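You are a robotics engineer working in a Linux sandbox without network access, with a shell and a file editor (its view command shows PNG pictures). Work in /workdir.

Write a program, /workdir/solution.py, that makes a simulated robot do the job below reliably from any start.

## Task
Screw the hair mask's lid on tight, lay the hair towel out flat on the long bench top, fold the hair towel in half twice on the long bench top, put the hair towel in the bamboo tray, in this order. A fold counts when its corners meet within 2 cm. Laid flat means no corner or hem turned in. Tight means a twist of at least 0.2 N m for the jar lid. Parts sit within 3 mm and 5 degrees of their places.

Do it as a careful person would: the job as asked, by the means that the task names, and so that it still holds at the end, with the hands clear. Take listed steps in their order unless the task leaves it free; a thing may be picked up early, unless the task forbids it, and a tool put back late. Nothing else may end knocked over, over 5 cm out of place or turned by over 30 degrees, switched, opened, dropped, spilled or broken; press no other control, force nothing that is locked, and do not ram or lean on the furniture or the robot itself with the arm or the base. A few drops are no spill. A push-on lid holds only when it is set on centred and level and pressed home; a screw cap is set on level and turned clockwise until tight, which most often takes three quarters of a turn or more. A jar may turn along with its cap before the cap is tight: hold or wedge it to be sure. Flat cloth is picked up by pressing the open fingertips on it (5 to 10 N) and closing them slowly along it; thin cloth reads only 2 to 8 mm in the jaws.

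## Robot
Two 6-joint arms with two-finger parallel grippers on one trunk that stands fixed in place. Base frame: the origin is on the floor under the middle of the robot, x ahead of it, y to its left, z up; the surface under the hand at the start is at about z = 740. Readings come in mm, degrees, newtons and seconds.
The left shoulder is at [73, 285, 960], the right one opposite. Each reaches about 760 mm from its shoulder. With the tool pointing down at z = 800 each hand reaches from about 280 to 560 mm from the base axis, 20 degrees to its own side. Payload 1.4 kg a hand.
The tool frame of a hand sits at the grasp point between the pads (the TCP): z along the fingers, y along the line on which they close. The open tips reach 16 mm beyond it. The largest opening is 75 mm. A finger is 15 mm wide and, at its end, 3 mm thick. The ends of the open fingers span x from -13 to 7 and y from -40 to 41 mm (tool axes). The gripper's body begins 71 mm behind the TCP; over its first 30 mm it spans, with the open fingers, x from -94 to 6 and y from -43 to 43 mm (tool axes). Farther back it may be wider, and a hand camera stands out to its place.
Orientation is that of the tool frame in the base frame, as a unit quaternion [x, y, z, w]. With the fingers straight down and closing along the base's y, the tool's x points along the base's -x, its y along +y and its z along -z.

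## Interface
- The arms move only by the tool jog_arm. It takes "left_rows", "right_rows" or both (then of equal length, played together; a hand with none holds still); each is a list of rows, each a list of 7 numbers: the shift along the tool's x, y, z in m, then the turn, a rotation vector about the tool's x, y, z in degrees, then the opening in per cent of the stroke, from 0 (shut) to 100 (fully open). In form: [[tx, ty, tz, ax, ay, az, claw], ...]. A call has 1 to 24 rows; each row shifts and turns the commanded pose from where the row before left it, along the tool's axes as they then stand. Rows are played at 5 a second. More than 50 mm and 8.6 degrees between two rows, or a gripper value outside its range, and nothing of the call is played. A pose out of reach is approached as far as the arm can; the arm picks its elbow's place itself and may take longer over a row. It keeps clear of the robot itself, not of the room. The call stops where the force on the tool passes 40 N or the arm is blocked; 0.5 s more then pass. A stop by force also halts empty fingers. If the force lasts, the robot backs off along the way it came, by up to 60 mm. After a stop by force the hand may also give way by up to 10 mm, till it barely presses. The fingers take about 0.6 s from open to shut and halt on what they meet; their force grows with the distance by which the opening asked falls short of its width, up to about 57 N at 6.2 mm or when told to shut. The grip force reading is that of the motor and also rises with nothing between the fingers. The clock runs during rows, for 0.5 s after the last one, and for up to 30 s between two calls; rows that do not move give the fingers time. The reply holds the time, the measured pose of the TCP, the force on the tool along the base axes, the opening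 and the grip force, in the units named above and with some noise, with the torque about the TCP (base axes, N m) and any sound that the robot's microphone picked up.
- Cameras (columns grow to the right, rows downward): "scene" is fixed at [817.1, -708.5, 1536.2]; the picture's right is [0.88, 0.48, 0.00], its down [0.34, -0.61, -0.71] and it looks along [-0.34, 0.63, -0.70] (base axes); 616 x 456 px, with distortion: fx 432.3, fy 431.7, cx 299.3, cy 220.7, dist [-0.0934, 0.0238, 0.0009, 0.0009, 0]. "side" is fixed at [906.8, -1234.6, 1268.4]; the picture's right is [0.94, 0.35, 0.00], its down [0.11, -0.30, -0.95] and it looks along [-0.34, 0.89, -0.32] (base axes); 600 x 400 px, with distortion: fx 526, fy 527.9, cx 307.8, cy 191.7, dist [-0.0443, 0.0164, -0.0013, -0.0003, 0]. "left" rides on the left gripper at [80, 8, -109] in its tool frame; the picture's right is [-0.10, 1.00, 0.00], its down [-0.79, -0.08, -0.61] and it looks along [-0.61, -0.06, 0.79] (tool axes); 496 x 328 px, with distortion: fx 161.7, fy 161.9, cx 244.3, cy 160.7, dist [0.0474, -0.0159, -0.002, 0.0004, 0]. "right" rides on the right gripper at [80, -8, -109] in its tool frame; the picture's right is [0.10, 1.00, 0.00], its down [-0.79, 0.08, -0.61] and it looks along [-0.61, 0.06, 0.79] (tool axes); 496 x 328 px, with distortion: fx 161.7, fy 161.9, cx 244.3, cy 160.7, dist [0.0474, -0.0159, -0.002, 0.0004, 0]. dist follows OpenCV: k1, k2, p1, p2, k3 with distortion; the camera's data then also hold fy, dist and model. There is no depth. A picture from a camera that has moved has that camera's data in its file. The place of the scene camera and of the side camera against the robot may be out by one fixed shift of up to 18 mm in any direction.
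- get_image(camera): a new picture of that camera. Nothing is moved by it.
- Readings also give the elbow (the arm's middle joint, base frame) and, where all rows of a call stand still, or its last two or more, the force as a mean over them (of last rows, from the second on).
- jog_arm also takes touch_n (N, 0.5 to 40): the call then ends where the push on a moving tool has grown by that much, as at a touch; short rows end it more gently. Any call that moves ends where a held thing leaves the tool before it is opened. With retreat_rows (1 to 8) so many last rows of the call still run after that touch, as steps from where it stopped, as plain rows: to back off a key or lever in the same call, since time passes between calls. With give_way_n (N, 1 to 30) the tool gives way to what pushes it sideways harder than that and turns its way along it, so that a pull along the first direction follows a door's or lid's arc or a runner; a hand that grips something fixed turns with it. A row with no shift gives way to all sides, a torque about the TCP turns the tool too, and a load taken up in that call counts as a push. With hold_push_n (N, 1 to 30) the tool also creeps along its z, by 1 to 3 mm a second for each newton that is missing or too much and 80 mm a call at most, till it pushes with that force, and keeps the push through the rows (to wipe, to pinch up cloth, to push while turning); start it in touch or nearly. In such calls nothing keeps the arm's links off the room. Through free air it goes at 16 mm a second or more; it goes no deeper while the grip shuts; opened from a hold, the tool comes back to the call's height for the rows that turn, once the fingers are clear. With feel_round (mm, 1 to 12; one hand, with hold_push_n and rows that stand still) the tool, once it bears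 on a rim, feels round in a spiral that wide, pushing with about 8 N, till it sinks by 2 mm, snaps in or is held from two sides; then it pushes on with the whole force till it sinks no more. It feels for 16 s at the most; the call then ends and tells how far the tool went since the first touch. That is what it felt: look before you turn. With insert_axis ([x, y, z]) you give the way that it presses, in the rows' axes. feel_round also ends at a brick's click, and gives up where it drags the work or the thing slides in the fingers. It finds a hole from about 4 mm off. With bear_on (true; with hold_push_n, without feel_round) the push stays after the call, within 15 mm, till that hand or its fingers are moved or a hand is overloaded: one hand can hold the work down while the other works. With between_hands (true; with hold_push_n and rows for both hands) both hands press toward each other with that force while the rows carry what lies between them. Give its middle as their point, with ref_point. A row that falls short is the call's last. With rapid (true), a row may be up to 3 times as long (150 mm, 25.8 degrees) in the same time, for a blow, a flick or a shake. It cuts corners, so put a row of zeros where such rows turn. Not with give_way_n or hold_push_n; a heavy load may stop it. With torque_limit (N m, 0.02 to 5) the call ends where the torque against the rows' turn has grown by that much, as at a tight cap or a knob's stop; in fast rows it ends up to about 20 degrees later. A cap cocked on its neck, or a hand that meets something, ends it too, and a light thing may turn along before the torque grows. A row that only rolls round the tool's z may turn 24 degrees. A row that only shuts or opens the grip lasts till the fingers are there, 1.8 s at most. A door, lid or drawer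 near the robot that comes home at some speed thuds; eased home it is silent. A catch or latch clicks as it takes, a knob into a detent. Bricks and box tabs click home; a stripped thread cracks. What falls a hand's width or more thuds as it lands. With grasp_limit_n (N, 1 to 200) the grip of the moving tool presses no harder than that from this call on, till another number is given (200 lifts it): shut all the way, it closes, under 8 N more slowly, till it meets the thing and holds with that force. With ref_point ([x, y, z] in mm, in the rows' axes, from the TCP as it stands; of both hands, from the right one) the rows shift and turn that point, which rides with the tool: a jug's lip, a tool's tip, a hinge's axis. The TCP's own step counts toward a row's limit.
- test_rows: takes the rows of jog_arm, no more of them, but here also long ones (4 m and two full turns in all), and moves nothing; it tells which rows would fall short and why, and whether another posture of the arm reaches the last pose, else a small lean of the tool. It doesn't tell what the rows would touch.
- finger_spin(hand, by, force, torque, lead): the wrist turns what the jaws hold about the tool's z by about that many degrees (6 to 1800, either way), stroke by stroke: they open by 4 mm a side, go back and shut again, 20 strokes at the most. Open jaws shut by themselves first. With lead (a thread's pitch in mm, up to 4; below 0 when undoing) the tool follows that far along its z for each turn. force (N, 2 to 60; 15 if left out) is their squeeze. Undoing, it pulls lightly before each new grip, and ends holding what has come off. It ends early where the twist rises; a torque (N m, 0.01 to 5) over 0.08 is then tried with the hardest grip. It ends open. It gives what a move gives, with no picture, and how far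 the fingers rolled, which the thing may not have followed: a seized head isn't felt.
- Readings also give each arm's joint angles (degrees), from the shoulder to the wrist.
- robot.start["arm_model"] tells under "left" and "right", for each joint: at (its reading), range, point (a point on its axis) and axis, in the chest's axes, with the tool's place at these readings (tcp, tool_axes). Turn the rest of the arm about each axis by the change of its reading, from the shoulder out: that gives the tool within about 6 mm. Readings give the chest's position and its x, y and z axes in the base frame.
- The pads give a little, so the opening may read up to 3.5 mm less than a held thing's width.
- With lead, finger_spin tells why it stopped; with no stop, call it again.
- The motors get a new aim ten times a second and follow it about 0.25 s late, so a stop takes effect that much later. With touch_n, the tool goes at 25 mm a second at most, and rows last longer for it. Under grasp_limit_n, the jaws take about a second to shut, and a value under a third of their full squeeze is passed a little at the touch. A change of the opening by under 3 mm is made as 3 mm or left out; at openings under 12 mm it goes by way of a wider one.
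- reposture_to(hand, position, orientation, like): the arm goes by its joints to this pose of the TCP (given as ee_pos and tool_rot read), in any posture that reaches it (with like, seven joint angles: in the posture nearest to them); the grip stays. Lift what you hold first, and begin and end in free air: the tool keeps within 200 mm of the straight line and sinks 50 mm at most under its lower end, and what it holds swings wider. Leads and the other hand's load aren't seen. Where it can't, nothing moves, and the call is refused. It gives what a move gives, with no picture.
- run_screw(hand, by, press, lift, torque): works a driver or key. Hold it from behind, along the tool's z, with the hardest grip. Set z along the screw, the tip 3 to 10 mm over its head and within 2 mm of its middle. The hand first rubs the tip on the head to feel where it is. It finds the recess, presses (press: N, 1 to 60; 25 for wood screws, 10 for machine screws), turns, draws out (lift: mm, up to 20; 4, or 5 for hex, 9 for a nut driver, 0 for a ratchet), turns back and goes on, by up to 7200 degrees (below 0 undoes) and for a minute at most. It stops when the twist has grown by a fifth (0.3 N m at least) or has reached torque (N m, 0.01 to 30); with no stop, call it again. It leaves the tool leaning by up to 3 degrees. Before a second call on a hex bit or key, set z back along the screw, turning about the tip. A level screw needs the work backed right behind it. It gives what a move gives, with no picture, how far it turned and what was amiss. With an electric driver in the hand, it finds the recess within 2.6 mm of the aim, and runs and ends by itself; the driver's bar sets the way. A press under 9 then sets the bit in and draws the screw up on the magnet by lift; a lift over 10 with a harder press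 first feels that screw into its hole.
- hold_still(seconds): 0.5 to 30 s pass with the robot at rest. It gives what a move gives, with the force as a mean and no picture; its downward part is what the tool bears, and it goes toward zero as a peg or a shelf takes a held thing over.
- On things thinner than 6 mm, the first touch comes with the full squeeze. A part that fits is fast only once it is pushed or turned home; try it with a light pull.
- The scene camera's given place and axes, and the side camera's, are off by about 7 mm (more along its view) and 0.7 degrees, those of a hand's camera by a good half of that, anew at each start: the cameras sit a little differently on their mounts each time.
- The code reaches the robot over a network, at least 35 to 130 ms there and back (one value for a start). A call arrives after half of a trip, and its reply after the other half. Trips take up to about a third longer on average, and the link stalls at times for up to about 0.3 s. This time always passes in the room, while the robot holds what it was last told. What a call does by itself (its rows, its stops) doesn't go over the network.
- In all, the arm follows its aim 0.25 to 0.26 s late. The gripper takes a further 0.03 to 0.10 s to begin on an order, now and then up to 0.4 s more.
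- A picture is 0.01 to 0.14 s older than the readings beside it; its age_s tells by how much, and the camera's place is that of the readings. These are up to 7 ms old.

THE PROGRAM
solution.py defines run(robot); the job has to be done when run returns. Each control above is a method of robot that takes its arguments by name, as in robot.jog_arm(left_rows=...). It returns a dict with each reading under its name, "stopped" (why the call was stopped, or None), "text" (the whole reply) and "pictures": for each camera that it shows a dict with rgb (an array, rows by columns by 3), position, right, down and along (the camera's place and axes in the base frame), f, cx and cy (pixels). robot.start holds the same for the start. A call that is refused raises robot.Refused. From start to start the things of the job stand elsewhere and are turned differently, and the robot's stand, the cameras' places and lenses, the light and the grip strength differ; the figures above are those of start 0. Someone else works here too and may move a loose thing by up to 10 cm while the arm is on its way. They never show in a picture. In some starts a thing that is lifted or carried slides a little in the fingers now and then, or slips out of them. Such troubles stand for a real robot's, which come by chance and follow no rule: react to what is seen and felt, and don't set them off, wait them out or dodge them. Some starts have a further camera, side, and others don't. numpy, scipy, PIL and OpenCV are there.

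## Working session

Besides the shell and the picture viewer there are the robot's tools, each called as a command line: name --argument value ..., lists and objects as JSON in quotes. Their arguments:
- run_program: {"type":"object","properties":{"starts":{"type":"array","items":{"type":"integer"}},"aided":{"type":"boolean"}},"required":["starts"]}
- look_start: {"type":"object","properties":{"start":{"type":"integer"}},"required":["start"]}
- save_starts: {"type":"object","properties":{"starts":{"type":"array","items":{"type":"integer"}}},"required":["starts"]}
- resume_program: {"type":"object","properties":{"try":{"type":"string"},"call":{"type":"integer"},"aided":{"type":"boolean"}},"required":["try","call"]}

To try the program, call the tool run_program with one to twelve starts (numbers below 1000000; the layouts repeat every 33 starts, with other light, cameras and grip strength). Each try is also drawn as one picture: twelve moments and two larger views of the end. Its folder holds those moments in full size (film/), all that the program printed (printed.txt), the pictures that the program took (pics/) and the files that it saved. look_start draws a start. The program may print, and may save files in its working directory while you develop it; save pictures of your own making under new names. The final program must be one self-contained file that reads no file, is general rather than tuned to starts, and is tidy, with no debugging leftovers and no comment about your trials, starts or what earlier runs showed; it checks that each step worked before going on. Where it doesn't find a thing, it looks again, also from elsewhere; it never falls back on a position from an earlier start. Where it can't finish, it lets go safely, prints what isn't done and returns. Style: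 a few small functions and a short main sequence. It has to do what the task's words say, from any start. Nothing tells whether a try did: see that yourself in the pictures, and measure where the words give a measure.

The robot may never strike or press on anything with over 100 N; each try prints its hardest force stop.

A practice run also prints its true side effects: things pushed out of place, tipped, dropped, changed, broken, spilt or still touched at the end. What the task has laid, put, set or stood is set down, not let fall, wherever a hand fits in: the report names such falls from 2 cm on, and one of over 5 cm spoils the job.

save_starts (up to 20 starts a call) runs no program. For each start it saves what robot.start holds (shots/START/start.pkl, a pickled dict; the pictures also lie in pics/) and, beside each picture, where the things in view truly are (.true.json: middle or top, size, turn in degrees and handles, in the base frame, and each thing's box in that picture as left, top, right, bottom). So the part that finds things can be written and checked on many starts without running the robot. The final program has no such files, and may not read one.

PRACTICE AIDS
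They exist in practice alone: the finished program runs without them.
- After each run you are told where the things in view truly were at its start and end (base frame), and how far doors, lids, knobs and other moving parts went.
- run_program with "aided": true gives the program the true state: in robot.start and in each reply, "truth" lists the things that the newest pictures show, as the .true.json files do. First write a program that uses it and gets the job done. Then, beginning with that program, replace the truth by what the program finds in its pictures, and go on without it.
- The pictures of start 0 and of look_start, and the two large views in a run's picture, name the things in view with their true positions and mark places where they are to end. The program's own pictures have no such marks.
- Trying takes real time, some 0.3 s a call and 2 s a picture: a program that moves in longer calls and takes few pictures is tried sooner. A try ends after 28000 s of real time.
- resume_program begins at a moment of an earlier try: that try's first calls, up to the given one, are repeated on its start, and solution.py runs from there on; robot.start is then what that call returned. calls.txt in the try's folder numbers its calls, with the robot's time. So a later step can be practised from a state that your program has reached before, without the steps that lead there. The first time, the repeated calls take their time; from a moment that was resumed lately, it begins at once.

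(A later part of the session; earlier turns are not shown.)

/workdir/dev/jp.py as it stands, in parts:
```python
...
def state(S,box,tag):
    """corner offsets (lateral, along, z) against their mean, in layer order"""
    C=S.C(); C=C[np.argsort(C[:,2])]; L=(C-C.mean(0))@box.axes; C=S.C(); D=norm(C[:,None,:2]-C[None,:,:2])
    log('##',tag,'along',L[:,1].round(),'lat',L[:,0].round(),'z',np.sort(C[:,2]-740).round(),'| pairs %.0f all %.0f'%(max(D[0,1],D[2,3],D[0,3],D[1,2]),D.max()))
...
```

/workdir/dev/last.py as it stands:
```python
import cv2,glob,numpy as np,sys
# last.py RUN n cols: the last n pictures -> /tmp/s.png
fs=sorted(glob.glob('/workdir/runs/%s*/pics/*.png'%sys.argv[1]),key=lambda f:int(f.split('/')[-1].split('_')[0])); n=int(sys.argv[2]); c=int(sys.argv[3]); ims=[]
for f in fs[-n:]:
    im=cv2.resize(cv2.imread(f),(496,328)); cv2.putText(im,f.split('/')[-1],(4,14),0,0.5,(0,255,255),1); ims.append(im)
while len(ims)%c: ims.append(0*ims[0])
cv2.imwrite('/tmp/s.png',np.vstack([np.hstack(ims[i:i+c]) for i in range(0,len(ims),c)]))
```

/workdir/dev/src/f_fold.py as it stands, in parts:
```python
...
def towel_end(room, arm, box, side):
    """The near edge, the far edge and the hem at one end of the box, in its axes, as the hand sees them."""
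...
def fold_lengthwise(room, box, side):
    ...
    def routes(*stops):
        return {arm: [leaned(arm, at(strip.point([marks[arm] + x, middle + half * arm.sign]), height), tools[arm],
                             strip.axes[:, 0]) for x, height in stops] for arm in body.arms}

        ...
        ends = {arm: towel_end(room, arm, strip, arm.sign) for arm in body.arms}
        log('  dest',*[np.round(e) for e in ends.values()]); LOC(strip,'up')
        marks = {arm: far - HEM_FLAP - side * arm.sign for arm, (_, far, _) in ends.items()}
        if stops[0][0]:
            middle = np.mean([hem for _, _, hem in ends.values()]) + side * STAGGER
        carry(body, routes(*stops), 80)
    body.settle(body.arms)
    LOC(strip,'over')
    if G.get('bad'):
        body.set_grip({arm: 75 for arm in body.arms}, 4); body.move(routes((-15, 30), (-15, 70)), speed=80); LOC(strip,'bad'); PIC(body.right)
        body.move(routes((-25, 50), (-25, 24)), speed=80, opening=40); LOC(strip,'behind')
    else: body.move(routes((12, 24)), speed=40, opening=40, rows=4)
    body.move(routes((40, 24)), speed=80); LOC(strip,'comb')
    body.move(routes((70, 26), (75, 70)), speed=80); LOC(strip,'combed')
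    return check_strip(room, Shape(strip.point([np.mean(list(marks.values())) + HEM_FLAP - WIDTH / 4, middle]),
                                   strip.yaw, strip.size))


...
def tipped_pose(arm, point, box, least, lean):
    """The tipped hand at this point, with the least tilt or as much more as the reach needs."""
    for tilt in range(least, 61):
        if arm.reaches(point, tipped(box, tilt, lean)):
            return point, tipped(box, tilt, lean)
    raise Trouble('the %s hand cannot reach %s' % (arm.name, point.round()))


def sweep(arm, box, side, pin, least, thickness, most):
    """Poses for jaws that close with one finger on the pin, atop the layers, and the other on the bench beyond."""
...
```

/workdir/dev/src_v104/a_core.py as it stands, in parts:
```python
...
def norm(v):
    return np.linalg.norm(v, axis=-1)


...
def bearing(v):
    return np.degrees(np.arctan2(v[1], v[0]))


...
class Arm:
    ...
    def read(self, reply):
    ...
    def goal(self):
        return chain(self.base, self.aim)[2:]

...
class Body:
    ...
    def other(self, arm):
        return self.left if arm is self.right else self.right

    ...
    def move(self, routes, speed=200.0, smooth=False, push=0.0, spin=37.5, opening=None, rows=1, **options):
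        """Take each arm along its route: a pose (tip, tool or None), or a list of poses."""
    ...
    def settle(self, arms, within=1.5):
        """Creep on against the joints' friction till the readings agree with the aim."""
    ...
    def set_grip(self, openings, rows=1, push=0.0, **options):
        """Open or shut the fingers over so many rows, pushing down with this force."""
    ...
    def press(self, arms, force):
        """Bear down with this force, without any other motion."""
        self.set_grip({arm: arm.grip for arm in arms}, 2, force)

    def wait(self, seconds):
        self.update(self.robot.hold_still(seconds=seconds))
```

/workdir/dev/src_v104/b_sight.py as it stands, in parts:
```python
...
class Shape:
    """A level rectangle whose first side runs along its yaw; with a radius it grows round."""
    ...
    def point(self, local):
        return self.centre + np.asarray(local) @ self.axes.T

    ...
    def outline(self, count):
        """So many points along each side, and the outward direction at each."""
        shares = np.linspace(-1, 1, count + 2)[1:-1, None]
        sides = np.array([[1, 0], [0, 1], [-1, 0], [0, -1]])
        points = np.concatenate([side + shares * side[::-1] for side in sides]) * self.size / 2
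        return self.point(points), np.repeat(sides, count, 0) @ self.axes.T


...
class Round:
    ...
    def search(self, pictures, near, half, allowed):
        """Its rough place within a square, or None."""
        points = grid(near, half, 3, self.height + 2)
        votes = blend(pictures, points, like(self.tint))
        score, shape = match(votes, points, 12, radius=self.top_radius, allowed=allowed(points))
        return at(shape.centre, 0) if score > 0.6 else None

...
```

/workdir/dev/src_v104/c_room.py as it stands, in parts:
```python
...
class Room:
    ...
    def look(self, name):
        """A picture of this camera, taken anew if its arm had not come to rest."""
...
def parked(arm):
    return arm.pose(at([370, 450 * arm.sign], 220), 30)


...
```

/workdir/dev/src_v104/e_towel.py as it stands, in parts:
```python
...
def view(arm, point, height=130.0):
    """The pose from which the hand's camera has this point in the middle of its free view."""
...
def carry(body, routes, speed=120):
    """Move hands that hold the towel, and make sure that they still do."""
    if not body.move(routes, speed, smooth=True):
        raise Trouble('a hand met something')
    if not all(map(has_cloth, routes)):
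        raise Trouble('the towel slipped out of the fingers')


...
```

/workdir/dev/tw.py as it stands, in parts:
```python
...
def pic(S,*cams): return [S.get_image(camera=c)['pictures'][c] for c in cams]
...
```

```bash
cd /workdir; for r in runs/106_*; do echo == $r; grep -v sway $r/log.txt | grep -A12 'FOLD2' | head -14 | cut -c1-150; done
```

```text
== runs/106_start50
FOLD2 420
tray err [-5.5  6.2  0.2] was [-1.3  5.1  0. ]
  end left -64 84 hem 106
    touch [428] (58,104,9) (68,93,3) (55,100,20) (61,107,15) top 44.0 tips [-11.  86.  10.  75.]
    down [429] (58,104,9) (68,93,3) (55,100,20) (61,107,15) top 44.0 tips [-11.  87.   8.  75.]
   STOP 432 stopped in row 6 (left hand): the held thing left the tool; the commanded pose i
    straddled [435] (51,92,9) (63,87,3) (58,83,36) (56,89,18) top 53.0 tips [-8. 54. 10. 12.]
    up [436] (50,48,222) (59,46,213) (56,38,247) (55,45,230) top 264.0 tips [ -8.  13. 225.  12.]
tray err [-5.6 11.4  1. ] was [-5.5  6.2  0.2]
    over [444] (65,77,15) (38,98,14) (69,75,58) (66,79,38) top 64.0 tips [-2. 53. 23. 11.]
tray err [-2.8  7.2  0.7] was [-5.6 11.4  1. ]
CHECK in the tray [151.4 227.9] dent 23 at [6.4 3.6] -1.3
    in the tray [448] (65,86,14) (41,103,8) (65,95,26) (68,90,18) top 52.0 tips [  5.  11. 200.  70.]
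== runs/106_start61
FOLD2 401
tray err [-7.8  6.7  0.6] was [-5.3  5.8  0.3]
  end left -77 61 hem 98
    touch [412] (55,97,11) (59,90,3) (50,94,16) (-27,104,16) top 50.0 tips [-18.  73.  11.  75.]
    down [413] (55,97,11) (59,90,3) (50,93,16) (-27,104,17) top 48.0 tips [-18.  73.   8.  75.]
   STOP 416 stopped in row 5 (left hand): the held thing left the tool; the commanded pose i
   STOP 417 stopped in row 1 (left hand): the held thing left the tool; the commanded pose i
    straddled [420] (37,92,6) (45,87,3) (55,78,49) (-25,58,24) top 59.0 tips [-18.  43.  13.  13.]
    up [421] (37,50,214) (4,61,181) (54,38,262) (-26,18,237) top 271.0 tips [-18.   6. 228.  13.]
tray err [-9.  12.  -0.1] was [-7.8  6.7  0.6]
    over [429] (56,92,8) (14,110,18) (68,81,63) (-7,65,38) top 72.0 tips [-2. 54. 24. 12.]
tray err [-6.4  7.4  0.6] was [-9.  12.  -0.1]
CHECK in the tray [149.  239.2] dent 28 at [-1.2 11.6] 2.8
== runs/106_start68
FOLD2 624
tray err [-9.6  2.6 -0.2] was [-0.2  4.6  0.8]
  end left -84 51 hem 99
  end left -85 55 hem 98
    touch [637] (46,90,15) (40,95,23) (53,99,3) (46,102,8) top 40.0 tips [-26.  74.   7.  75.]
    down [638] (46,90,15) (40,95,23) (53,99,3) (46,102,8) top 38.0 tips [-27.  75.   3.  75.]
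   STOP 641 stopped in row 5 (left hand): the held thing left the tool; the commanded pose i
    straddled [644] (42,79,35) (37,77,43) (31,94,3) (29,93,12) top 59.0 tips [-28.  46.   9.  11.]
    up [645] (45,34,249) (42,34,261) (38,49,213) (33,50,225) top 268.0 tips [-27.   5. 224.  11.]
tray err [-7.   3.7 -0. ] was [-9.6  2.6 -0.2]
    over [651] (67,74,53) (59,69,68) (55,99,16) (53,98,39) top 68.0 tips [ 0. 55. 21. 10.]
tray err [-8.9  3.7 -1.5] was [-7.   3.7 -0. ]
CHECK in the tray [151.3 227.6] dent 19 at [7.8 5.7] 1.0
== runs/106_start69
FOLD2 532
tray err [-10.9  -0.7  -0.8] was [-6.8  2.3  0.2]
  end left -73 53 hem 98
    touch [540] (60,73,17) (2,88,27) (4,105,32) (64,98,3) top 40.0 tips [-13.  70.  12.  74.]
    down [541] (61,73,19) (2,88,26) (4,105,31) (64,98,3) top 39.0 tips [-13.  71.   8.  75.]
    straddled [546] (66,62,30) (0,68,44) (14,74,43) (48,88,5) top 56.0 tips [-12.  44.  12.  15.]
    up [547] (65,27,241) (-1,29,254) (12,34,253) (52,45,213) top 262.0 tips [-12.   9. 227.  15.]
tray err [-8.7 -3.8  0.3] was [-10.9  -0.7  -0.8]
    over [555] (64,63,51) (-1,74,56) (14,78,55) (45,99,9) top 57.0 tips [-0. 55. 21. 14.]
tray err [-8.5  0.4 -0.7] was [-8.7 -3.8  0.3]
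CHECK in the tray [144. 234.] dent 22 at [5.9 3.2] 1.7
    in the tray [559] (59,88,22) (5,96,30) (9,112,26) (66,103,8) top 44.0 tips [  4.  12. 196.  70.]
    PAIRS 01 54 23 58 | 03 16 12 16 | all 61 open 0.25
== runs/106_start73
FOLD2 469
tray err [-5.2  1.8 -0.3] was [-0.8  3.   0.4]
  end left -70 75 hem 105
    touch [480] (69,93,11) (71,93,3) (49,98,20) (54,107,13) top 37.0 tips [-10.  79.   9.  75.]
    down [481] (69,93,11) (71,93,3) (50,99,20) (54,107,13) top 37.0 tips [-10.  80.   8.  75.]
   STOP 484 stopped in row 6 (left hand): the held thing left the tool; the commanded pose i
    straddled [487] (63,79,19) (58,84,3) (54,75,52) (47,79,21) top 62.0 tips [-8. 46. 14. 12.]
    up [488] (59,40,222) (50,46,199) (49,38,260) (45,41,231) top 271.0 tips [-13.  12. 225.  12.]
tray err [-9.5  4.   0.9] was [-5.2  1.8 -0.3]
    over [496] (72,74,23) (56,94,9) (58,63,70) (58,78,39) top 76.0 tips [-2. 55. 26. 11.]
tray err [-3.9  2.6 -0.3] was [-9.5  4.   0.9]
CHECK in the tray [151.2 230.7] dent 16 at [0.1 8.3] -3.0
    in the tray [500] (76,72,15) (61,100,8) (55,94,32) (65,91,23) top 44.0 tips [  1. -10. 199.  70.]
```

```bash
cd /workdir/dev; grep -n "^def carry" -A16 src/e_towel.py; grep -n "^def has_cloth" -A4 src/e_towel.py; grep -n "^def outline" -A22 src/*.py | cut -d- -f3-; sed -n '140,148p' ../runs/107_start13/calls.txt; cat t_reach.py | head -50 | cut -c1-220
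```

```text
145:def carry(body, routes, speed=120):
146-    """Move hands that hold the towel, and make sure that they still do."""
147-    if not body.move(routes, speed, smooth=True):
148-        raise Trouble('a hand met something')
149-    if not all(map(has_cloth, routes)):
150-        raise Trouble('the towel slipped out of the fingers')
151-
152-
153-def release(body, drifts, opening):
154-    """Open the fingers while they press lightly, which spreads the pinched cloth, and rise."""
155-    body.press(drifts, 3)
156-    body.move({arm: arm.shifted(drift) for arm, drift in drifts.items()}, push=3, opening=opening, rows=6)
157-    body.move({arm: arm.shifted(55 * UP) for arm in drifts}, speed=140)
158-
159-
160-def grab_end(room, arm, guess, direction, inset=0):
161-    """Pinch the towel at its farthest tip in this direction, or this much farther in."""
141:def has_cloth(arm):
142-    return arm.grip == 0 and 1.5 < arm.gap < 30
143-
144-
145-def carry(body, routes, speed=120):
src/e_towel.py:306:def outline(room, pictures, expected):
    """The rectangle that the towel fills, and the depth of the deepest dent in it."""
    patch = Patch(room, pictures, expected.centre, expected.size[1] / 2 + 160)
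    if not len(patch.points):
        raise Trouble('the towel is not where it was laid')
    box = boxed(patch.points, expected.yaw)
    missing = cv2.distanceTransform(1 - patch.mask.astype(np.uint8), cv2.DIST_L2, 5) * 2
    return box, missing[box.outside(patch.grid) < 0].max()


def bluntness(room, picture, box, key):
    """How much of the tip is missing at the corner key = (far or near, left or right)."""
    patch = Patch(room, [picture], box.point(key * box.size / 2), 160, 4)
    if not len(patch.points):
        return np.inf
    near = patch.around(patch.tip(box.axes @ key), 100)
    square = boxed(near, box.yaw)
    return norm((near - square.point(key * (square.size + 2) / 2))[:, :2]).min()


class Sheet:
    """The towel as it lies, seen from above each of its corners."""

140 210.6 s jog_arm
141 211.3 s jog_arm
142 212.8 s jog_arm
143 214.4 s jog_arm
144 216.4 s jog_arm
145 216.5 s get_image
146 219.8 s jog_arm
147 224.0 s jog_arm
148 224.1 s get_image
"""reach of the folds and the carry on every layout, on the kinematic stand-in with ideal sight"""
from t_site import *; from fake import Fake; import dv,pickle,traceback
for n in 'log LOC PAIRS PIC TW TRAYERR'.split(): setattr(dv,n,lambda *a:None)
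dv.G={}
sites=pickle.load(open('/workdir/dev/cache/sites.pkl','rb'))
st=pickle.load(open('/workdir/shots/13/start.pkl','rb'))
dv.towel_end=lambda room,arm,box,side:(-box.size[0]/2-2,box.size[0]/2,side*box.size[1]/2)
dv.outline=lambda room,p,e:(e,0)
want=list(map(int,sys.argv[2:])); dx=float(sys.argv[1])
for k,r in rooms():
    if want and k not in want: continue
    F=Fake(st); F.hold=8; r.body=b=Body(F); r.look=lambda n:None; r.follow_tray=lambda p:None; r.slack=9; r.robot=F
    c,y=sites[k]; box=Shape(c+dx*heading(y),y,(WIDTH,LENGTH)); out=[]; rec=[]
    play=b.play
    def spy(paths,**o):
        for a,p in paths.items(): rec.extend((a,q) for q,g in p)
        return play(paths,**o)
    b.play=spy
    dv.log=lambda *a: out.append('%s t%d D%d'%(a[1][0],a[3],a[5])) if a[0].startswith('  plan') else None
    try:
        b.move({a:view(a,box.point([0,170*a.sign]),170) for a in b.arms}); rec.clear()
        s=fold_lengthwise(r,box,1); T=[chain(a.base,q)[2:] for a,q in rec]
        out.append('minx %.0f maxtilt %.0f'%(min(t[0][0] for t in T),max(tilt_of(t[1]) for t in T if t[0][2]<800)))
        out.append('yaw %d'%(s.yaw-box.yaw)); out.append('strip %s tray %.0f'%(((s.centre-box.centre)@box.axes).round(),s.outside(r.tray.outline(20)[0]).min()))
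        p=fold_across(r,s,1); n=len(rec)
        tw=dv.tray_way
        def t2(*a):
            P,pl=tw(*a); 'turned' in out[-1] or out.append('t%.0f turned %.0f shift %.0f r0 %.0f lean %.0f'%(np.degrees(np.arcsin(abs(a[2][1,2]))),wrap(pl.yaw+90-r.tray.yaw,180),(pl.centre-r.tray.centre)@pl.axes[:,1],nor
        dv.tray_way=t2
        try: put_in_tray(r,p,1)
        finally: dv.tray_way=tw
        out.append('leeway %.1f t %.0f'%(min(a.leeway(q) for a,q in rec),F.t))
    except Trouble as e: out.append('TROUBLE %s in %s'%(e,[f.name for f in traceback.extract_tb(e.__traceback__)][1:3]))
    print(k,*out,flush=True)
```

```bash
cd /workdir/dev; python - <<'E'
p='src/f_fold.py'; s=open(p).read()
a=s.index("    if G.get('bad'):"); b=s.index("    body.move(routes((40, 24))")
s=s[:a]+"    body.move(routes((12, 24)), speed=40, opening=40, rows=4)\n"+s[b:]
open(p,'w').write(s)
E
cat >> pk.py <<'E'
def packet_any(S,room,b,arm):
    G['b']=b; room.places={CLOSED:np.array([250,-560,740.])}; room.slack=30
    arm.grip=75; pic(S,'left','right'); C=S.C(); c=np.array(S.truth['hair towel']['centre'])
    box=Shape(c,bearing(C.mean(0)-c)-62,(131,218))
    b.move({b.other(arm):parked(b.other(arm)),arm:view(arm,box.centre,200)})
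    box=outline(room,[room.look(arm.name)],box)[0]; state(S,box,'start'); log('box',box.centre,box.yaw,box.size); return box
def crease_grip(room,arm,box,side,depth=56,lean=20,thick=10,off=0):
    b=room.body; o=side*box.axes[:,1]; end=box.point([0,side*box.size[1]/2]); arm.grip=min(depth+18,75)
    for _ in range(3):
        tilt=sweep(arm,box,side,end-depth*o,0,thick,lean)[1]
        b.move({arm:arm.pose(at(end-10*o-35*box.axes[:,0],85),tilt,yaw=box.yaw)})
        near,far,hem=towel_end(room,arm,box,side); last,end=end,box.point([(near+far)/2+off,hem]); log('  end',arm.name,'%.0f %.0f hem %.0f'%(near,far,hem),'tilt',tilt)
        if norm(end-last)<25: break
    poses,tilt=sweep(arm,box,side,end-depth*o,0,thick,lean)
    b.move({arm:poses[:2]},speed=120); b.settle([arm],2.0); b.move({arm:poses[2]},speed=25); b.press([arm],6); LOC(box,'down')
    for pose,opening in zip(poses[3:],(50,32,18,thick+8)): b.move({arm:pose},push=6,opening=opening,rows=4)
    b.set_grip({arm:0},3,5); LOC(box,'straddled'); return tilt
def crease_rep(room,arm,box,home,tag,depth=56,lean=20,lay=None,travel=250,top=228,quick=245,off=0):
    b=room.body; S=G['S']; o=-box.axes[:,1]; lay=lean if lay is None else lay
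    tilt=crease_grip(room,arm,box,-1,depth,lean,off=off); start=arm.goal()[0]; oh=-home.axes[:,1]; end=home.point([0,-95])
    def way(f,p,*st): return [tipped_pose(arm,at(p-x*f.axes[:,1],h),f,tilt,-l) for x,h,l in st]
    carry(b,{arm:way(box,start,(-2,30,lean),(-30,120,lean),(-110,200,lean),(-180,top+10,lean))+way(home,end,(-travel,top,lay))}); b.wait(1.0); pic(S,arm.name); LOC(home,'hanging')
    b.move({arm:way(home,end,(-travel+90,top-48,lay),(-100,125,lay))},speed=quick); pic(S,arm.name); LOC(home,'touched')
    carry(b,{arm:way(home,end,(-50,62,lay),(-25,34,lay),(0,24,lay))},100); pic(S,arm.name); LOC(home,'over')
    b.move({arm:way(home,end,(8,24,lay))},60,opening=44,rows=5)
    b.move({arm:way(home,end,(30,100,lay))+[view(arm,home.centre,200)]},speed=120)
    nb=outline(room,[room.look(arm.name)],home)[0]; state(S,nb,tag); log('  box',nb.size,(nb.centre-home.centre)@home.axes,'%.1f'%(nb.yaw-home.yaw)); return nb
E
cat > ../solution.py <<'E'
import sys; sys.path.insert(0,'/workdir/dev')
from pk import *
@guard
def run(S,room,b):
    a=b.right; box=packet_any(S,room,b,a); home=Shape(box.centre-60*box.axes[:,1]-10*box.axes[:,0],box.yaw,(131,218))
    for i in range(3): box=crease_rep(room,a,box,home,'rep %d'%i)
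E
```

```text
(no output)
```

resume_program --try "runs/107_start13" --call 145 --aided true

```text
start 13: the program ran to its end; ended at 320 s after 73 calls; force stops 0; side effects: none; picture: runs/108_start13/film.png
truly, at the start (base frame, mm): hair mask jar middle [363.0, -487.0, 768.0], turned 156.0 degrees; jar lid middle [368.0, -353.0, 753.0], turned -7.0 degrees; hair towel middle [632.0, -355.0, 760.0], its own corners [[559.0, -262.0, 743.0], [686.0, -261.0, 743.0], [757.0, -326.0, 752.0], [597.0, -461.0, 750.0]], 28% lying open; long bench top top [635.0, 135.0, 740.0], turned -90.0 degrees; towel basket top [472.0, 290.0, 745.0], turned -104.0 degrees; jar board middle [343.0, -277.0, 744.0], turned -111.0 degrees; bamboo tray middle [472.0, 290.0, 755.0], turned -104.0 degrees
truly, at the end (base frame, mm): hair mask jar middle [363.0, -487.0, 768.0], turned 156.0 degrees; jar lid middle [368.0, -354.0, 753.0], turned -7.0 degrees; hair towel middle [492.0, -134.0, 755.0], its own corners [[549.0, -54.0, 747.0], [544.0, -62.0, 743.0], [551.0, -30.0, 744.0], [538.0, -48.0, 752.0]], 26% lying open; long bench top top [635.0, 135.0, 740.0], turned -90.0 degrees; towel basket top [472.0, 290.0, 745.0], turned -104.0 degrees; bamboo tray middle [472.0, 290.0, 755.0], turned -104.0 degrees; jar board middle [343.0, -277.0, 744.0], turned -111.0 degrees
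```

```bash
cd /workdir; grep -v sway runs/108*/log.txt | cut -c1-150
```

```text
## start along [-1. -3.  5. -2.] lat [-0.  3. -3. -0.] z [ 3. 10. 14. 20.] | pairs 10 all 10
box [489. -22. 740.] 13.760785102844238 [151.2 235.3]
  end right -75 76 hem -119 tilt 0
    down [14] (61,95,10) (58,97,3) (58,96,20) (55,102,14) top 40.0 tips [   1. -100.    7.   75.]
    straddled [19] (62,88,10) (58,90,3) (59,86,20) (55,96,14) top 48.0 tips [  1. -70.  15.  10.]
    hanging [22] (96,146,66) (77,130,43) (104,145,107) (92,150,75) top 274.0 tips [ -3. 153. 228.   9.]
    touched [24] (77,68,10) (66,80,3) (83,46,14) (71,67,16) top 161.0 tips [  0.  10. 127.   9.]
    over [26] (67,71,10) (54,80,3) (77,49,14) (62,67,15) top 62.0 tips [  1. -93.  29.   9.]
## rep 0 along [ 12.   4. -17.   1.] lat [-12.   1.  14.  -3.] z [ 3. 10. 14. 15.] | pairs 39 all 39
  box [163.8 227.1] [  2.1 -26. ] -6.4
  end right -70 84 hem -109 tilt 0
    down [35] (54,103,10) (40,111,3) (66,83,14) (49,100,15) top 37.0 tips [  7. -89.   7.  74.]
    straddled [40] (54,96,10) (41,104,3) (68,76,14) (51,93,15) top 46.0 tips [  8. -59.  13.  12.]
    hanging [44] (96,159,86) (73,141,55) (103,167,127) (89,163,93) top 274.0 tips [ -3. 153. 230.  12.]
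    touched [46] (63,13,5) (36,35,3) (72,40,11) (56,27,10) top 167.0 tips [ -1.  -1. 134.  12.]
    over [48] (63,12,5) (36,34,3) (67,40,5) (56,26,9) top 64.0 tips [ -0. -94.  31.  12.]
## rep 1 along [  5. -16.  13.  -2.] lat [-20.   8.  10.   1.] z [3. 5. 5. 9.] | pairs 35 all 35
  box [173.1 224.3] [ -1.8 -42.9] -1.2
  end right -75 83 hem -104 tilt 0
    down [57] (64,56,5) (36,78,3) (66,84,6) (57,70,9) top 41.0 tips [  5. -84.   9.  74.]
    straddled [62] (64,56,5) (36,78,3) (68,78,8) (57,70,9) top 51.0 tips [  6. -55.  17.  12.]
    hanging [66] (92,163,89) (83,154,72) (104,166,127) (86,169,92) top 270.0 tips [ -3. 155. 227.  12.]
    touched [68] (62,12,9) (55,7,3) (73,50,3) (53,23,13) top 156.0 tips [ -0.   1. 123.  12.]
    over [70] (60,14,7) (54,8,3) (68,36,4) (51,22,11) top 61.0 tips [ -1. -96.  28.  12.]
## rep 2 along [-13.  17.  -6.   2.] lat [-4.  9.  2. -7.] z [ 3.  4.  7. 12.] | pairs 33 all 33
  box [176.2 225.9] [ -3.5 -39.1] -3.5
```

```bash
cd /workdir; cat /tmp/f4.py; for n in 076 077 081 082 083 086 088 090 092; do for r in runs/${n}_*; do echo "== $r"; grep '##' $r/log.txt | cut -c1-130; done; done
```

```text
import glob,re,numpy as np,sys
P=lambda l:np.array([[int(v) for v in m] for m in re.findall(r'\((-?\d+),(-?\d+),(-?\d+)\)',l)])
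T=lambda l:[np.array(m.split(),float) for m in re.findall(r'\[([-\d\. ]{12,})\]',l.split('tips')[1])]
for f in sorted(glob.glob('runs/0[6-9]*/log.txt')+glob.glob('runs/1*/log.txt')):
    if f[5:8]<sys.argv[1]: continue
    L=open(f).read().split('\n'); D={}
    for i,l in enumerate(L):
        w=l.split()
        if not w: continue
        if w[0] in('end','down','straddled','over'): D[w[0]]=l
        if l.strip().startswith(('in the tray','on the bench')):
            C=P(l); d0=P(D['down']); s0=P(D['straddled']); ov=P(D['over'])
            a,b=sorted(([0,1],[2,3]),key=lambda p:d0[p,2].sum()); a=sorted(a,key=lambda i:d0[i,2]); l1=a[0]; o=[l1,a[1],3-a[1],3-l1]
            ts=T(D['straddled'])[0]; rel=lambda X:(X[o]-X[o].mean(0)).round().astype(int)
            print(f[5:16],w[2][:4],'out %3d gap %2d'%(ts[0]-float(D['end'].split()[2]),ts[3]),'along',rel(d0)[:,1],'d',rel(C)[:,1]-rel(d0)[:,1],'lat',rel(d0)[:,0],'d',rel(C)[:,0]-rel(d0)[:,0],'zs',s0[o,2],'z',C[o,2])
== runs/076_start44
## V0 start along [ 1. -8.  1.  6.] lat [ 5.  4. -5. -4.] z [ 8.  3. 20. 13.] | pairs 13 all 16
## V0 bench along [-4. -8.  8.  4.] lat [ 3.  4. -6. -2.] z [ 9.  3. 25. 15.] | pairs 18 all 18
## V0 tray along [ -1. -11.   6.   6.] lat [ 3.  6. -7. -2.] z [ 9.  8. 26. 16.] | pairs 22 all 22
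== runs/077_start47
## V0 start along [ 1. -1.  8. -7.] lat [ 1.  4.  1. -6.] z [ 3.  8. 14. 22.] | pairs 16 all 16
## V0 bench along [ 1. -7. -2.  8.] lat [-5. -6.  9.  1.] z [ 3.  8. 20. 44.] | pairs 16 all 17
## trouble the towel hangs over the rim of the tray
## V0 tray along [-4. -2.  9. -3.] lat [-1.  5.  3. -6.] z [ 8. 13. 16. 26.] | pairs 15 all 15
== runs/081_start47
## start along [ 1. -1.  8. -7.] lat [ 1.  4.  1. -6.] z [ 3.  8. 14. 22.] | pairs 16 all 16
## even 0 along [-11.  -1.   6.   6.] lat [-2.  5.  2. -5.] z [ 3.  4.  5. 32.] | pairs 17 all 17
## even 1 along [-28.  10.   5.  13.] lat [-4.  3.  3. -2.] z [ 3.  3.  5. 33.] | pairs 41 all 41
== runs/082_start48
## start along [  8.   6.   8. -22.] lat [ 3.  6.  0. -9.] z [ 3.  9. 15. 23.] | pairs 33 all 33
## even 0 along [-7.  5. 11. -9.] lat [ 1.  5.  2. -8.] z [ 3.  4.  7. 37.] | pairs 22 all 22
## even 1 along [-23.   8.  13.   2.] lat [-1.  5.  2. -6.] z [ 3.  9. 10. 45.] | pairs 32 all 36
== runs/083_start48
## start along [  8.   6.   8. -22.] lat [ 3.  6.  0. -9.] z [ 3.  9. 15. 23.] | pairs 33 all 33
## even 0 along [  5.   6.   7. -18.] lat [  2.   4.   4. -10.] z [ 3.  8. 14. 22.] | pairs 28 all 28
## even 1 along [ 0. -2.  8. -6.] lat [ 2.  2.  5. -9.] z [ 3.  8. 11. 35.] | pairs 20 all 20
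## tray along [-7.  6. 10. -9.] lat [  5.   3.   3. -10.] z [ 8. 10. 15. 26.] | pairs 23 all 23
== runs/086_start48
## start along [  8.   6.   8. -22.] lat [ 3.  6.  0. -9.] z [ 3.  9. 15. 23.] | pairs 33 all 33
## even 0 along [  6.   7.   5. -18.] lat [-1.  5.  5. -9.] z [ 3.  8. 14. 22.] | pairs 27 all 29
## even 1 along [-0.  3.  6. -9.] lat [-3.  7.  6. -9.] z [ 3.  8. 13. 37.] | pairs 21 all 21
== runs/088_start48
## start along [  8.   6.   8. -22.] lat [ 3.  6.  0. -9.] z [ 3.  9. 15. 23.] | pairs 33 all 33
## lean+30 #0 along [-21.   6.  13.   1.] lat [-14.  12.   9.  -7.] z [ 2.  4.  8. 38.] | pairs 38 all 41
## lean+30 #1 along [ 11. -38.  16.  10.] lat [ 10. -14.   8.  -4.] z [ 3.  3.  6. 35.] | pairs 54 all 58
== runs/090_start48
## start along [  8.   6.   8. -22.] lat [ 3.  6.  0. -9.] z [ 3.  9. 15. 23.] | pairs 33 all 33
## back-25 #0 along [  9.   4.   9. -22.] lat [-0.  5.  3. -7.] z [ 3.  7. 11. 20.] | pairs 33 all 33
## back-25 #1 along [  2. -11.   8.   1.] lat [ 6. -1.  3. -8.] z [ 3.  3.  4. 28.] | pairs 15 all 19
== runs/092_start47
## start along [ 1. -1.  8. -7.] lat [ 1.  4.  1. -6.] z [ 3.  8. 14. 22.] | pairs 16 all 16
## even 0 along [-15.  -3.  10.   8.] lat [-1.  3.  3. -5.] z [ 3.  3.  3. 29.] | pairs 24 all 25
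## even 1 along [-22.   6.   1.  15.] lat [-1.  4.  3. -6.] z [ 3.  3.  8. 31.] | pairs 38 all 38
## even 2 along [-23.  -1.   6.  17.] lat [-4.  2.  4. -2.] z [ 3.  3.  3. 26.] | pairs 40 all 40
## even 3 along [-28.   1.   8.  20.] lat [-5.  3.  4. -2.] z [ 3.  3.  3. 26.] | pairs 48 all 48
## even 4 along [-31.   2.   9.  20.] lat [-3.  3.  3. -2.] z [ 3.  3.  3. 25.] | pairs 51 all 51
```

```bash
cd /workdir; ls runs/108*/pics | grep png | tr '\n' ' '; python dev/last.py 108 12 4
```

```text
175_right.png 177_scene.png 178_left.png 179_right.png 180_left.png 181_right.png 183_right.png 185_right.png 199_right.png 201_right.png 203_right.png 206_right.png 208_right.png 223_right.png 225_right.png 227_right.png 230_right.png 232_right.png 247_right.png 249_right.png 251_right.png 254_right.png 
```

View /workdir/runs/108_start13/film.png

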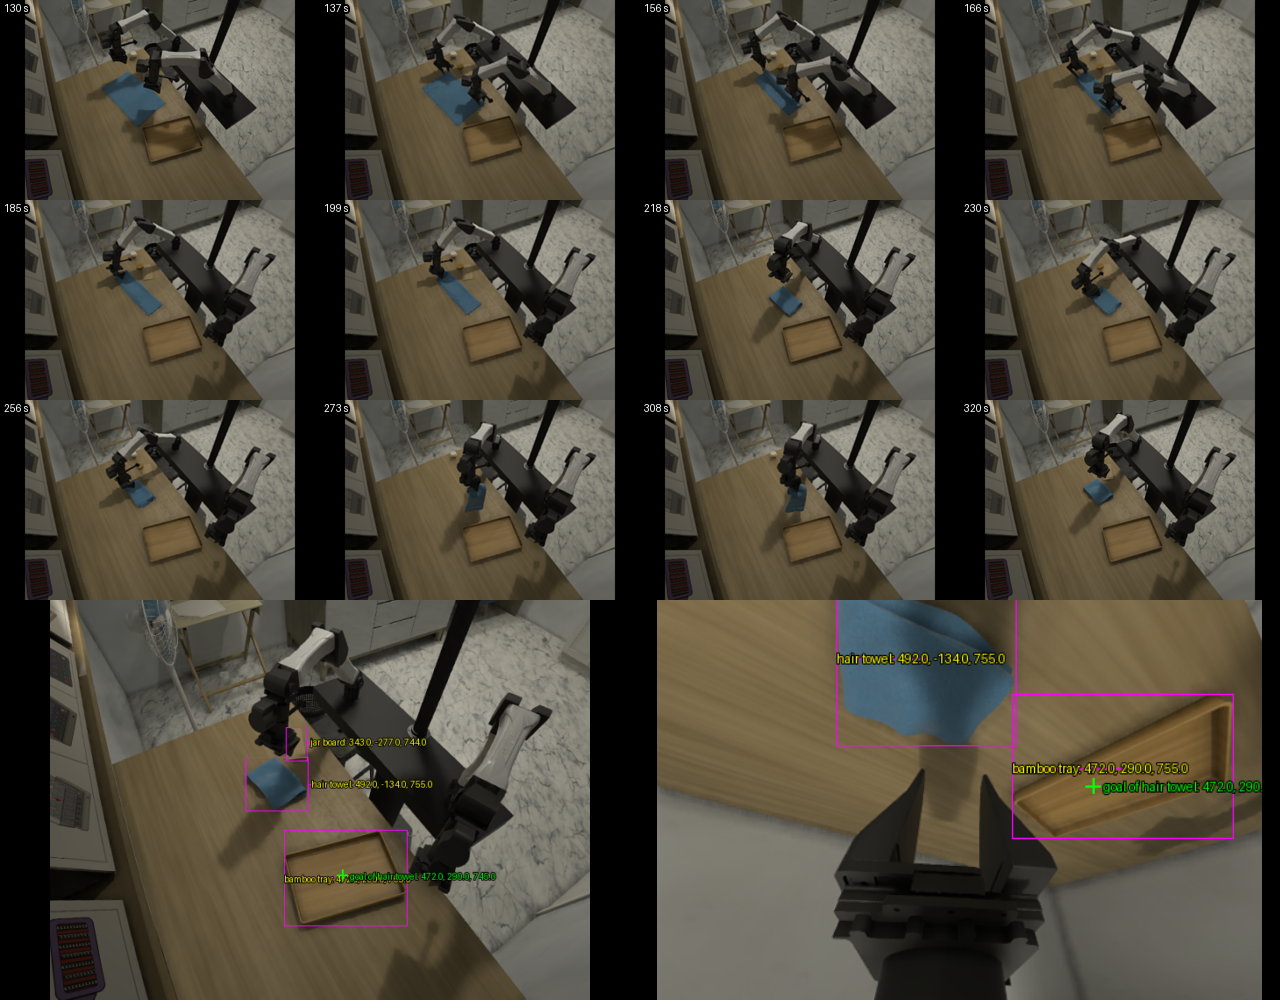

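```bash
cd /workdir; python - <<'E'
import glob,cv2,numpy as np,re
ims=[]
for s,n in ((50,448),(68,655),(73,500),(69,559)):
    fs=sorted(glob.glob('runs/106_start%d/pics/*_left.png'%s),key=lambda f:int(f.split('/')[-1].split('_')[0]))
    L=open('runs/106_start%d/log.txt'%s).read(); n=int(re.search(r'in the tray \[(\d+)\]',L).group(1))
    f=min(fs,key=lambda f:abs(int(f.split('/')[-1].split('_')[0])-n)); print(f)
    im=cv2.imread(f)[20:230,120:380]; ims.append(cv2.resize(im,None,fx=2.4,fy=2.4,interpolation=cv2.INTER_CUBIC))
cv2.imwrite('/tmp/s.png',np.vstack([np.hstack(ims[:2]),np.hstack(ims[2:])]))
E
```

```text
runs/106_start50/pics/437_left.png
runs/106_start68/pics/652_left.png
runs/106_start73/pics/492_left.png
runs/106_start69/pics/555_left.png
```

View /tmp/s.png

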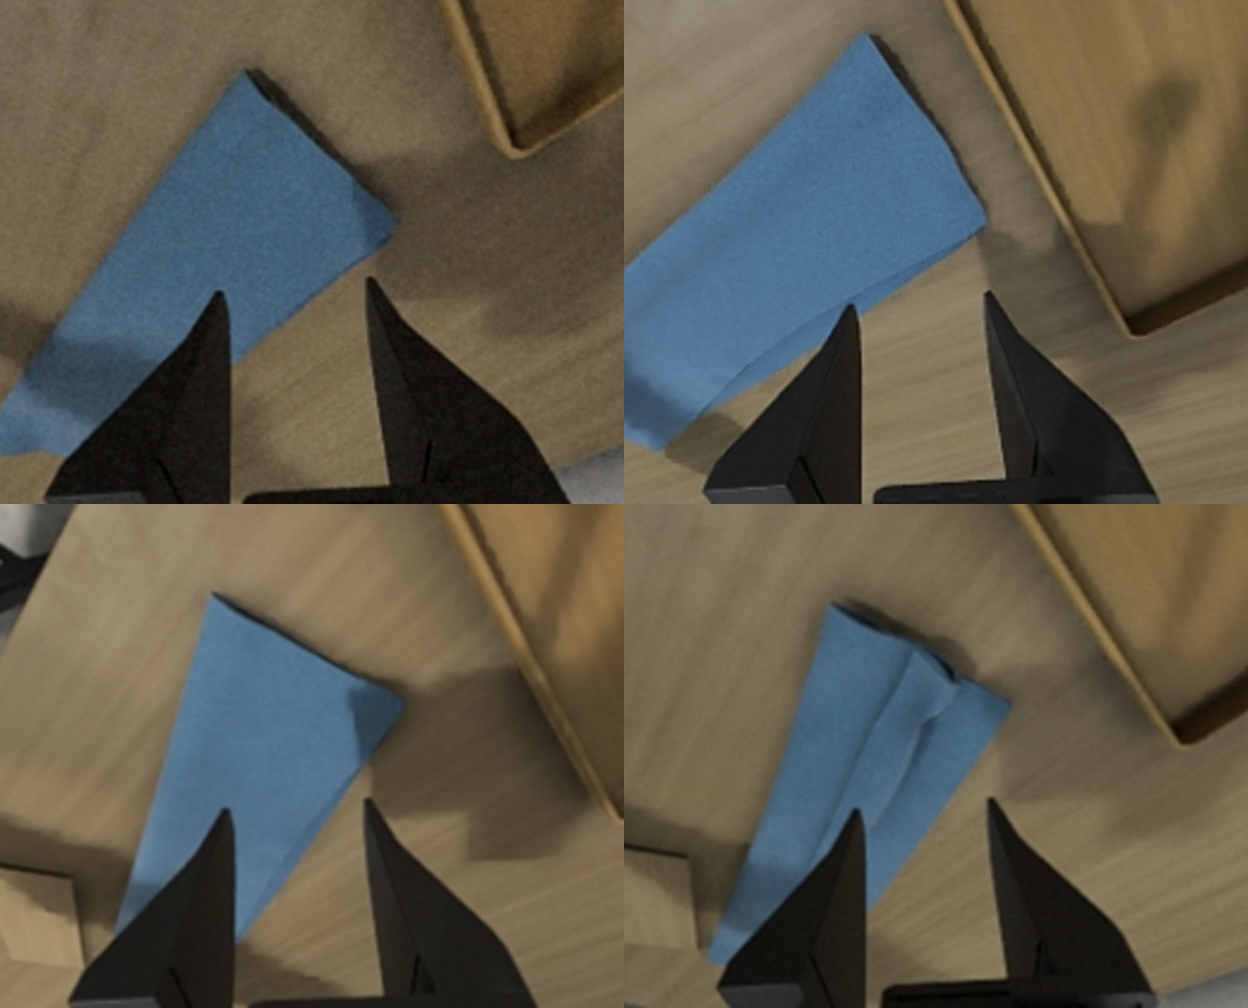

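```bash
cd /workdir; python - <<'E'
import glob,cv2,numpy as np,re
ims=[]
for s in (50,68,73):
    fs=sorted(glob.glob('runs/106_start%d/pics/*_left.png'%s),key=lambda f:int(f.split('/')[-1].split('_')[0]))
    print([f.split('/')[-1] for f in fs[-4:]])
    for f in fs[-2:]:
        im=cv2.imread(f)[20:250,110:390]; ims.append(cv2.resize(im,None,fx=1.8,fy=1.8,interpolation=cv2.INTER_CUBIC))
cv2.imwrite('/tmp/s.png',np.vstack([np.hstack(ims[0::2]),np.hstack(ims[1::2])]))
E
```

```text
['471_left.png', '473_left.png', '488_left.png', '498_left.png']
['683_left.png', '685_left.png', '702_left.png', '710_left.png']
['522_left.png', '524_left.png', '542_left.png', '552_left.png']
```

View /tmp/s.png

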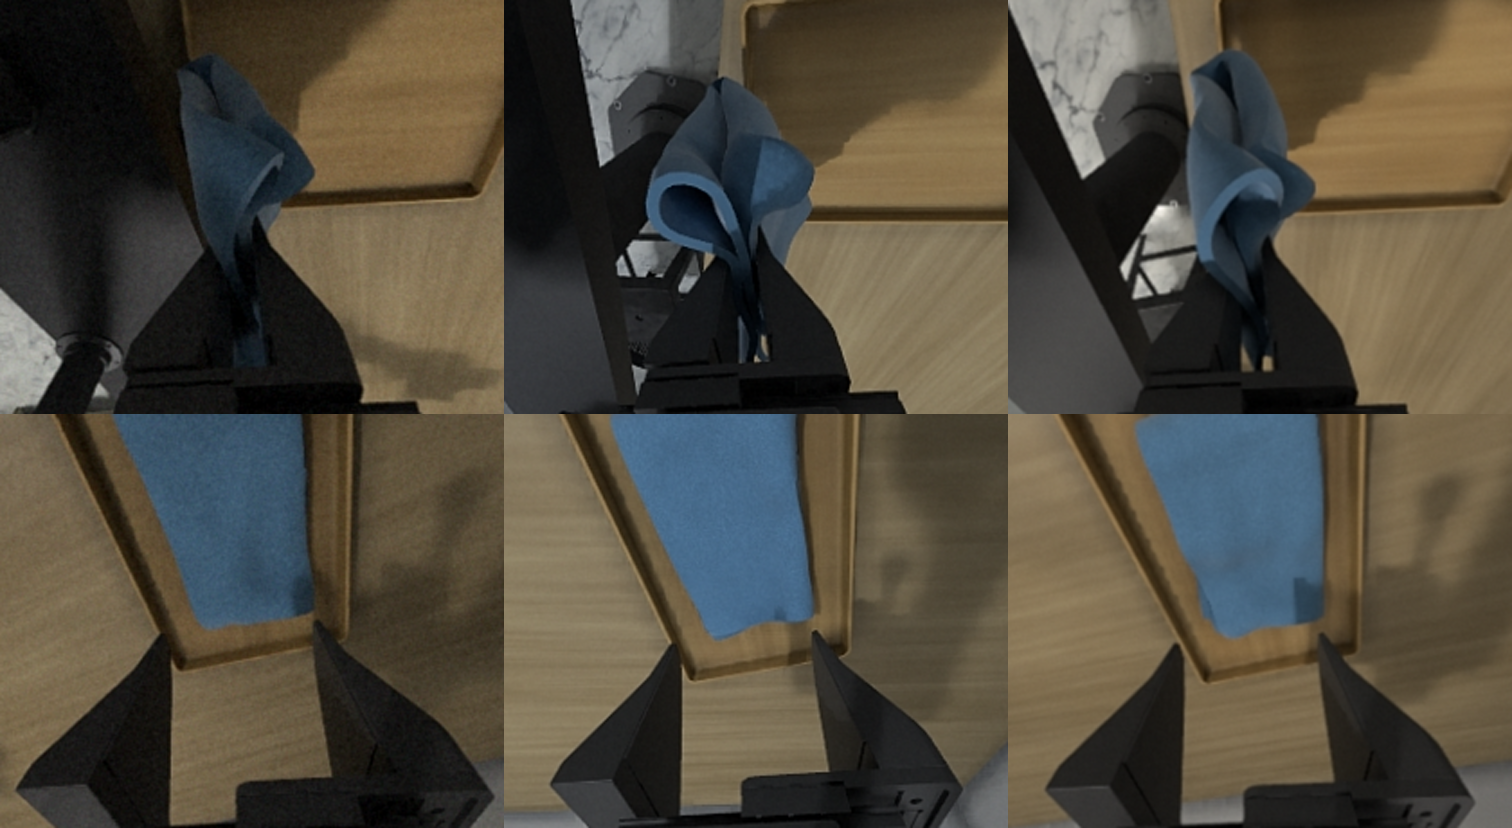

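```bash
cd /workdir; python /tmp/f4.py 060 2>&1 | cut -c1-190
```

```text
063_start40 benc out  89 gap 12 along [  7   2   9 -19] d [-19  -2   1  19] lat [-3  3  3 -2] d [-1  0  0  1] zs [ 9 18 26 46] z [ 3 10 15 33]
063_start40 tray out 107 gap 13 along [-8  2  9 -4] d [ 0  0  3 -2] lat [-7  2  5 -1] d [ 7  0 -3 -3] zs [ 9 17 25 50] z [ 8 10 10 26]
063_start40 benc out  98 gap 12 along [ 2  0  7 -9] d [-9  0  1  7] lat [-4  0  2  0] d [ 4  0  0 -2] zs [ 6 16 24 51] z [ 3  6  8 22]
063_start40 tray out  93 gap 13 along [-8  2 10 -4] d [ 8 -5 -4  2] lat [ 0  1  3 -4] d [ 3  4  1 -7] zs [ 9 16 16 53] z [ 8 13 13 30]
063_start41 benc out 100 gap 12 along [  4  -4  10 -10] d [-21   1   2  17] lat [  0   2 -11   8] d [ 1 -1 -1  2] zs [ 3 17 23 55] z [ 3  3  3 31]
063_start41 benc out  89 gap 13 along [  8   2  10 -18] d [-10  -3   0  12] lat [ 16   7 -20  -2] d [-2 -1 -2  4] zs [ 9 21 21 43] z [ 3 10  8 17]
063_start41 tray out  91 gap 14 along [-3 -1 12 -8] d [-9 -1  2  8] lat [ 14   6 -22   2] d [ 5  1 -1 -5] zs [ 6 15 13 47] z [ 8 13 11 20]
063_start44 benc out  92 gap 11 along [-9  1  7  0] d [-3  0 -2  6] lat [ 4  5 -4 -5] d [ 3 -1  2 -3] zs [ 8 15 21 57] z [ 3  4  8 19]
063_start44 tray out  86 gap 13 along [-12   2   5   6] d [-2 -3  0  3] lat [ 6  4 -2 -8] d [ 4  2  0 -8] zs [ 7  5 11 33] z [12  8 14 20]
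063_start47 benc out  81 gap 13 along [ 1 -1  8 -8] d [-15  -3   3  16] lat [ 1  4  1 -5] d [-2  0  2  0] zs [ 2 11 19 53] z [ 3  3  3 30]
063_start47 tray out  99 gap 15 along [-11  -4  10   5] d [-8  6 -1  3] lat [-4  3  4 -4] d [ 3  1  0 -3] zs [ 4 12  4 36] z [ 8 14 11 41]
063_start47 benc out  85 gap 12 along [  6   3  10 -20] d [-11  -1   0  14] lat [-1  4  0 -3] d [ 0  0  0 -1] zs [ 7 17 28 48] z [ 3  7  9 23]
063_start47 tray out  89 gap 16 along [-5  2  9 -6] d [ 2  0  0 -1] lat [-1  5  2 -5] d [ 0 -1  0 -1] zs [ 9 12 13 49] z [ 8 12 16 27]
076_start44 benc out  72 gap 12 along [-8  0  6  2] d [ 0 -4 -2  6] lat [ 4  5 -4 -6] d [ 1 -2  3  0] zs [ 3  8 15 50] z [ 3  9 15 25]
076_start44 tray out  84 gap 14 along [-11   1   5   4] d [ 0 -1  1  2] lat [ 5  2 -2 -6] d [ 2  1 -1 -2] zs [ 7  3  5 27] z [ 8  9 16 26]
077_start47 benc out  65 gap 12 along [ 0  0  8 -8] d [  1  -8 -10  16] lat [ 1  3  1 -6] d [-6 -9  8  7] zs [ 3  3 20 55] z [ 3  8 20 44]
077_start47 tray out  97 gap 15 along [ 3 -5 -2  5] d [-7  4 12 -9] lat [-5 -6  9  2] d [ 5 12 -9 -8] zs [ 5 20 29 68] z [ 8 13 16 26]
078_start48 benc out  62 gap 12 along [  8   5   7 -20] d [ 3  1 -4 -1] lat [ 2  6  0 -9] d [-8 -1  3  8] zs [ 3  8 18 34] z [ 3  7 13 27]
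078_start48 tray out  58 gap 12 along [ 11   7   4 -21] d [ 1  1 -3  1] lat [-5  5  3 -2] d [ 3 -1  3 -6] zs [ 3 11 21 39] z [ 8 14 20 27]
078_start52 benc out  71 gap 12 along [ 0  1  8 -8] d [-5  2  0  2] lat [-2  0  5 -2] d [-2 -2 -2  6] zs [ 8 14 19 55] z [ 3  6  8 23]
078_start52 tray out  71 gap 12 along [-3  4  8 -8] d [ -7 -10   6  10] lat [-4 -2  2  3] d [ 2  6  0 -7] zs [ 4  9 14 57] z [ 8 11  8 29]
078_start54 benc out  57 gap 12 along [  7   5   4 -16] d [-1  3 -2  1] lat [ 2  5  2 -9] d [-4 -3  3  4] zs [ 3 10 39 40] z [ 3  8 15 29]
078_start54 tray out  64 gap 11 along [  6   8   2 -16] d [-6  2  0  4] lat [-1  3  6 -7] d [-1 -1  0  3] zs [ 3 15 37 50] z [ 8 11 19 29]
080_start13 tray out  60 gap 13 along [ 20  14 -16 -18] d [-4  0  7 -4] lat [-3  4 -3  1] d [-5 -3  7  3] zs [ 3 11 22 47] z [ 8 10 19 39]
083_start48 tray out  73 gap 13 along [ 1 -2  9 -7] d [-7  8  1 -2] lat [  2   3   5 -10] d [ 3  0 -2 -1] zs [ 3 15 18 61] z [ 8 10 15 26]
105_start13 tray out  73 gap 12 along [ 2 -3  5 -5] d [ 5 -9 -1  7] lat [-6  4  0  2] d [-3  2  0  2] zs [ 6 23 25 55] z [ 8 13 11 21]
106_start50 tray out  56 gap 12 along [-8  3  6 -1] d [ 18 -11 -10   3] lat [ 8 -2  0 -6] d [-27   7   8  11] zs [ 3  9 18 36] z [ 8 14 18 26]
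106_start61 tray out  59 gap 13 along [-6  1  8 -3] d [ 19 -10 -13   5] lat [ 25  21 -61  16] d [-39  15  17   7] zs [ 3  6 24 49] z [ 8  8 25 23]
106_start68 tray out  57 gap 11 along [ 2  6 -6 -2] d [ 2  6 -6 -2] lat [ 7  0  0 -6] d [-3 -2  3  2] zs [ 3 12 35 43] z [ 8 11 19 25]
106_start69 tray out  61 gap 15 along [  7  14  -3 -18] d [-4 -2 -1  6] lat [ 31 -29 -31  28] d [ 0  3  1 -4] zs [ 5 43 44 30] z [ 8 26 30 22]
106_start73 tray out  62 gap 12 along [-5 -5  9  1] d [ 16 -12  -7   4] lat [ 10   8  -7 -11] d [-13   4   8   2] zs [ 3 19 21 52] z [ 8 15 23 32]
107_start13 benc out  58 gap 14 along [ 0 -2  4 -2] d [-34   3  14  16] lat [ 0  4 -3  0] d [-20   0   9  11] zs [ 3 10 14 20] z [ 7  8 15 29]
```

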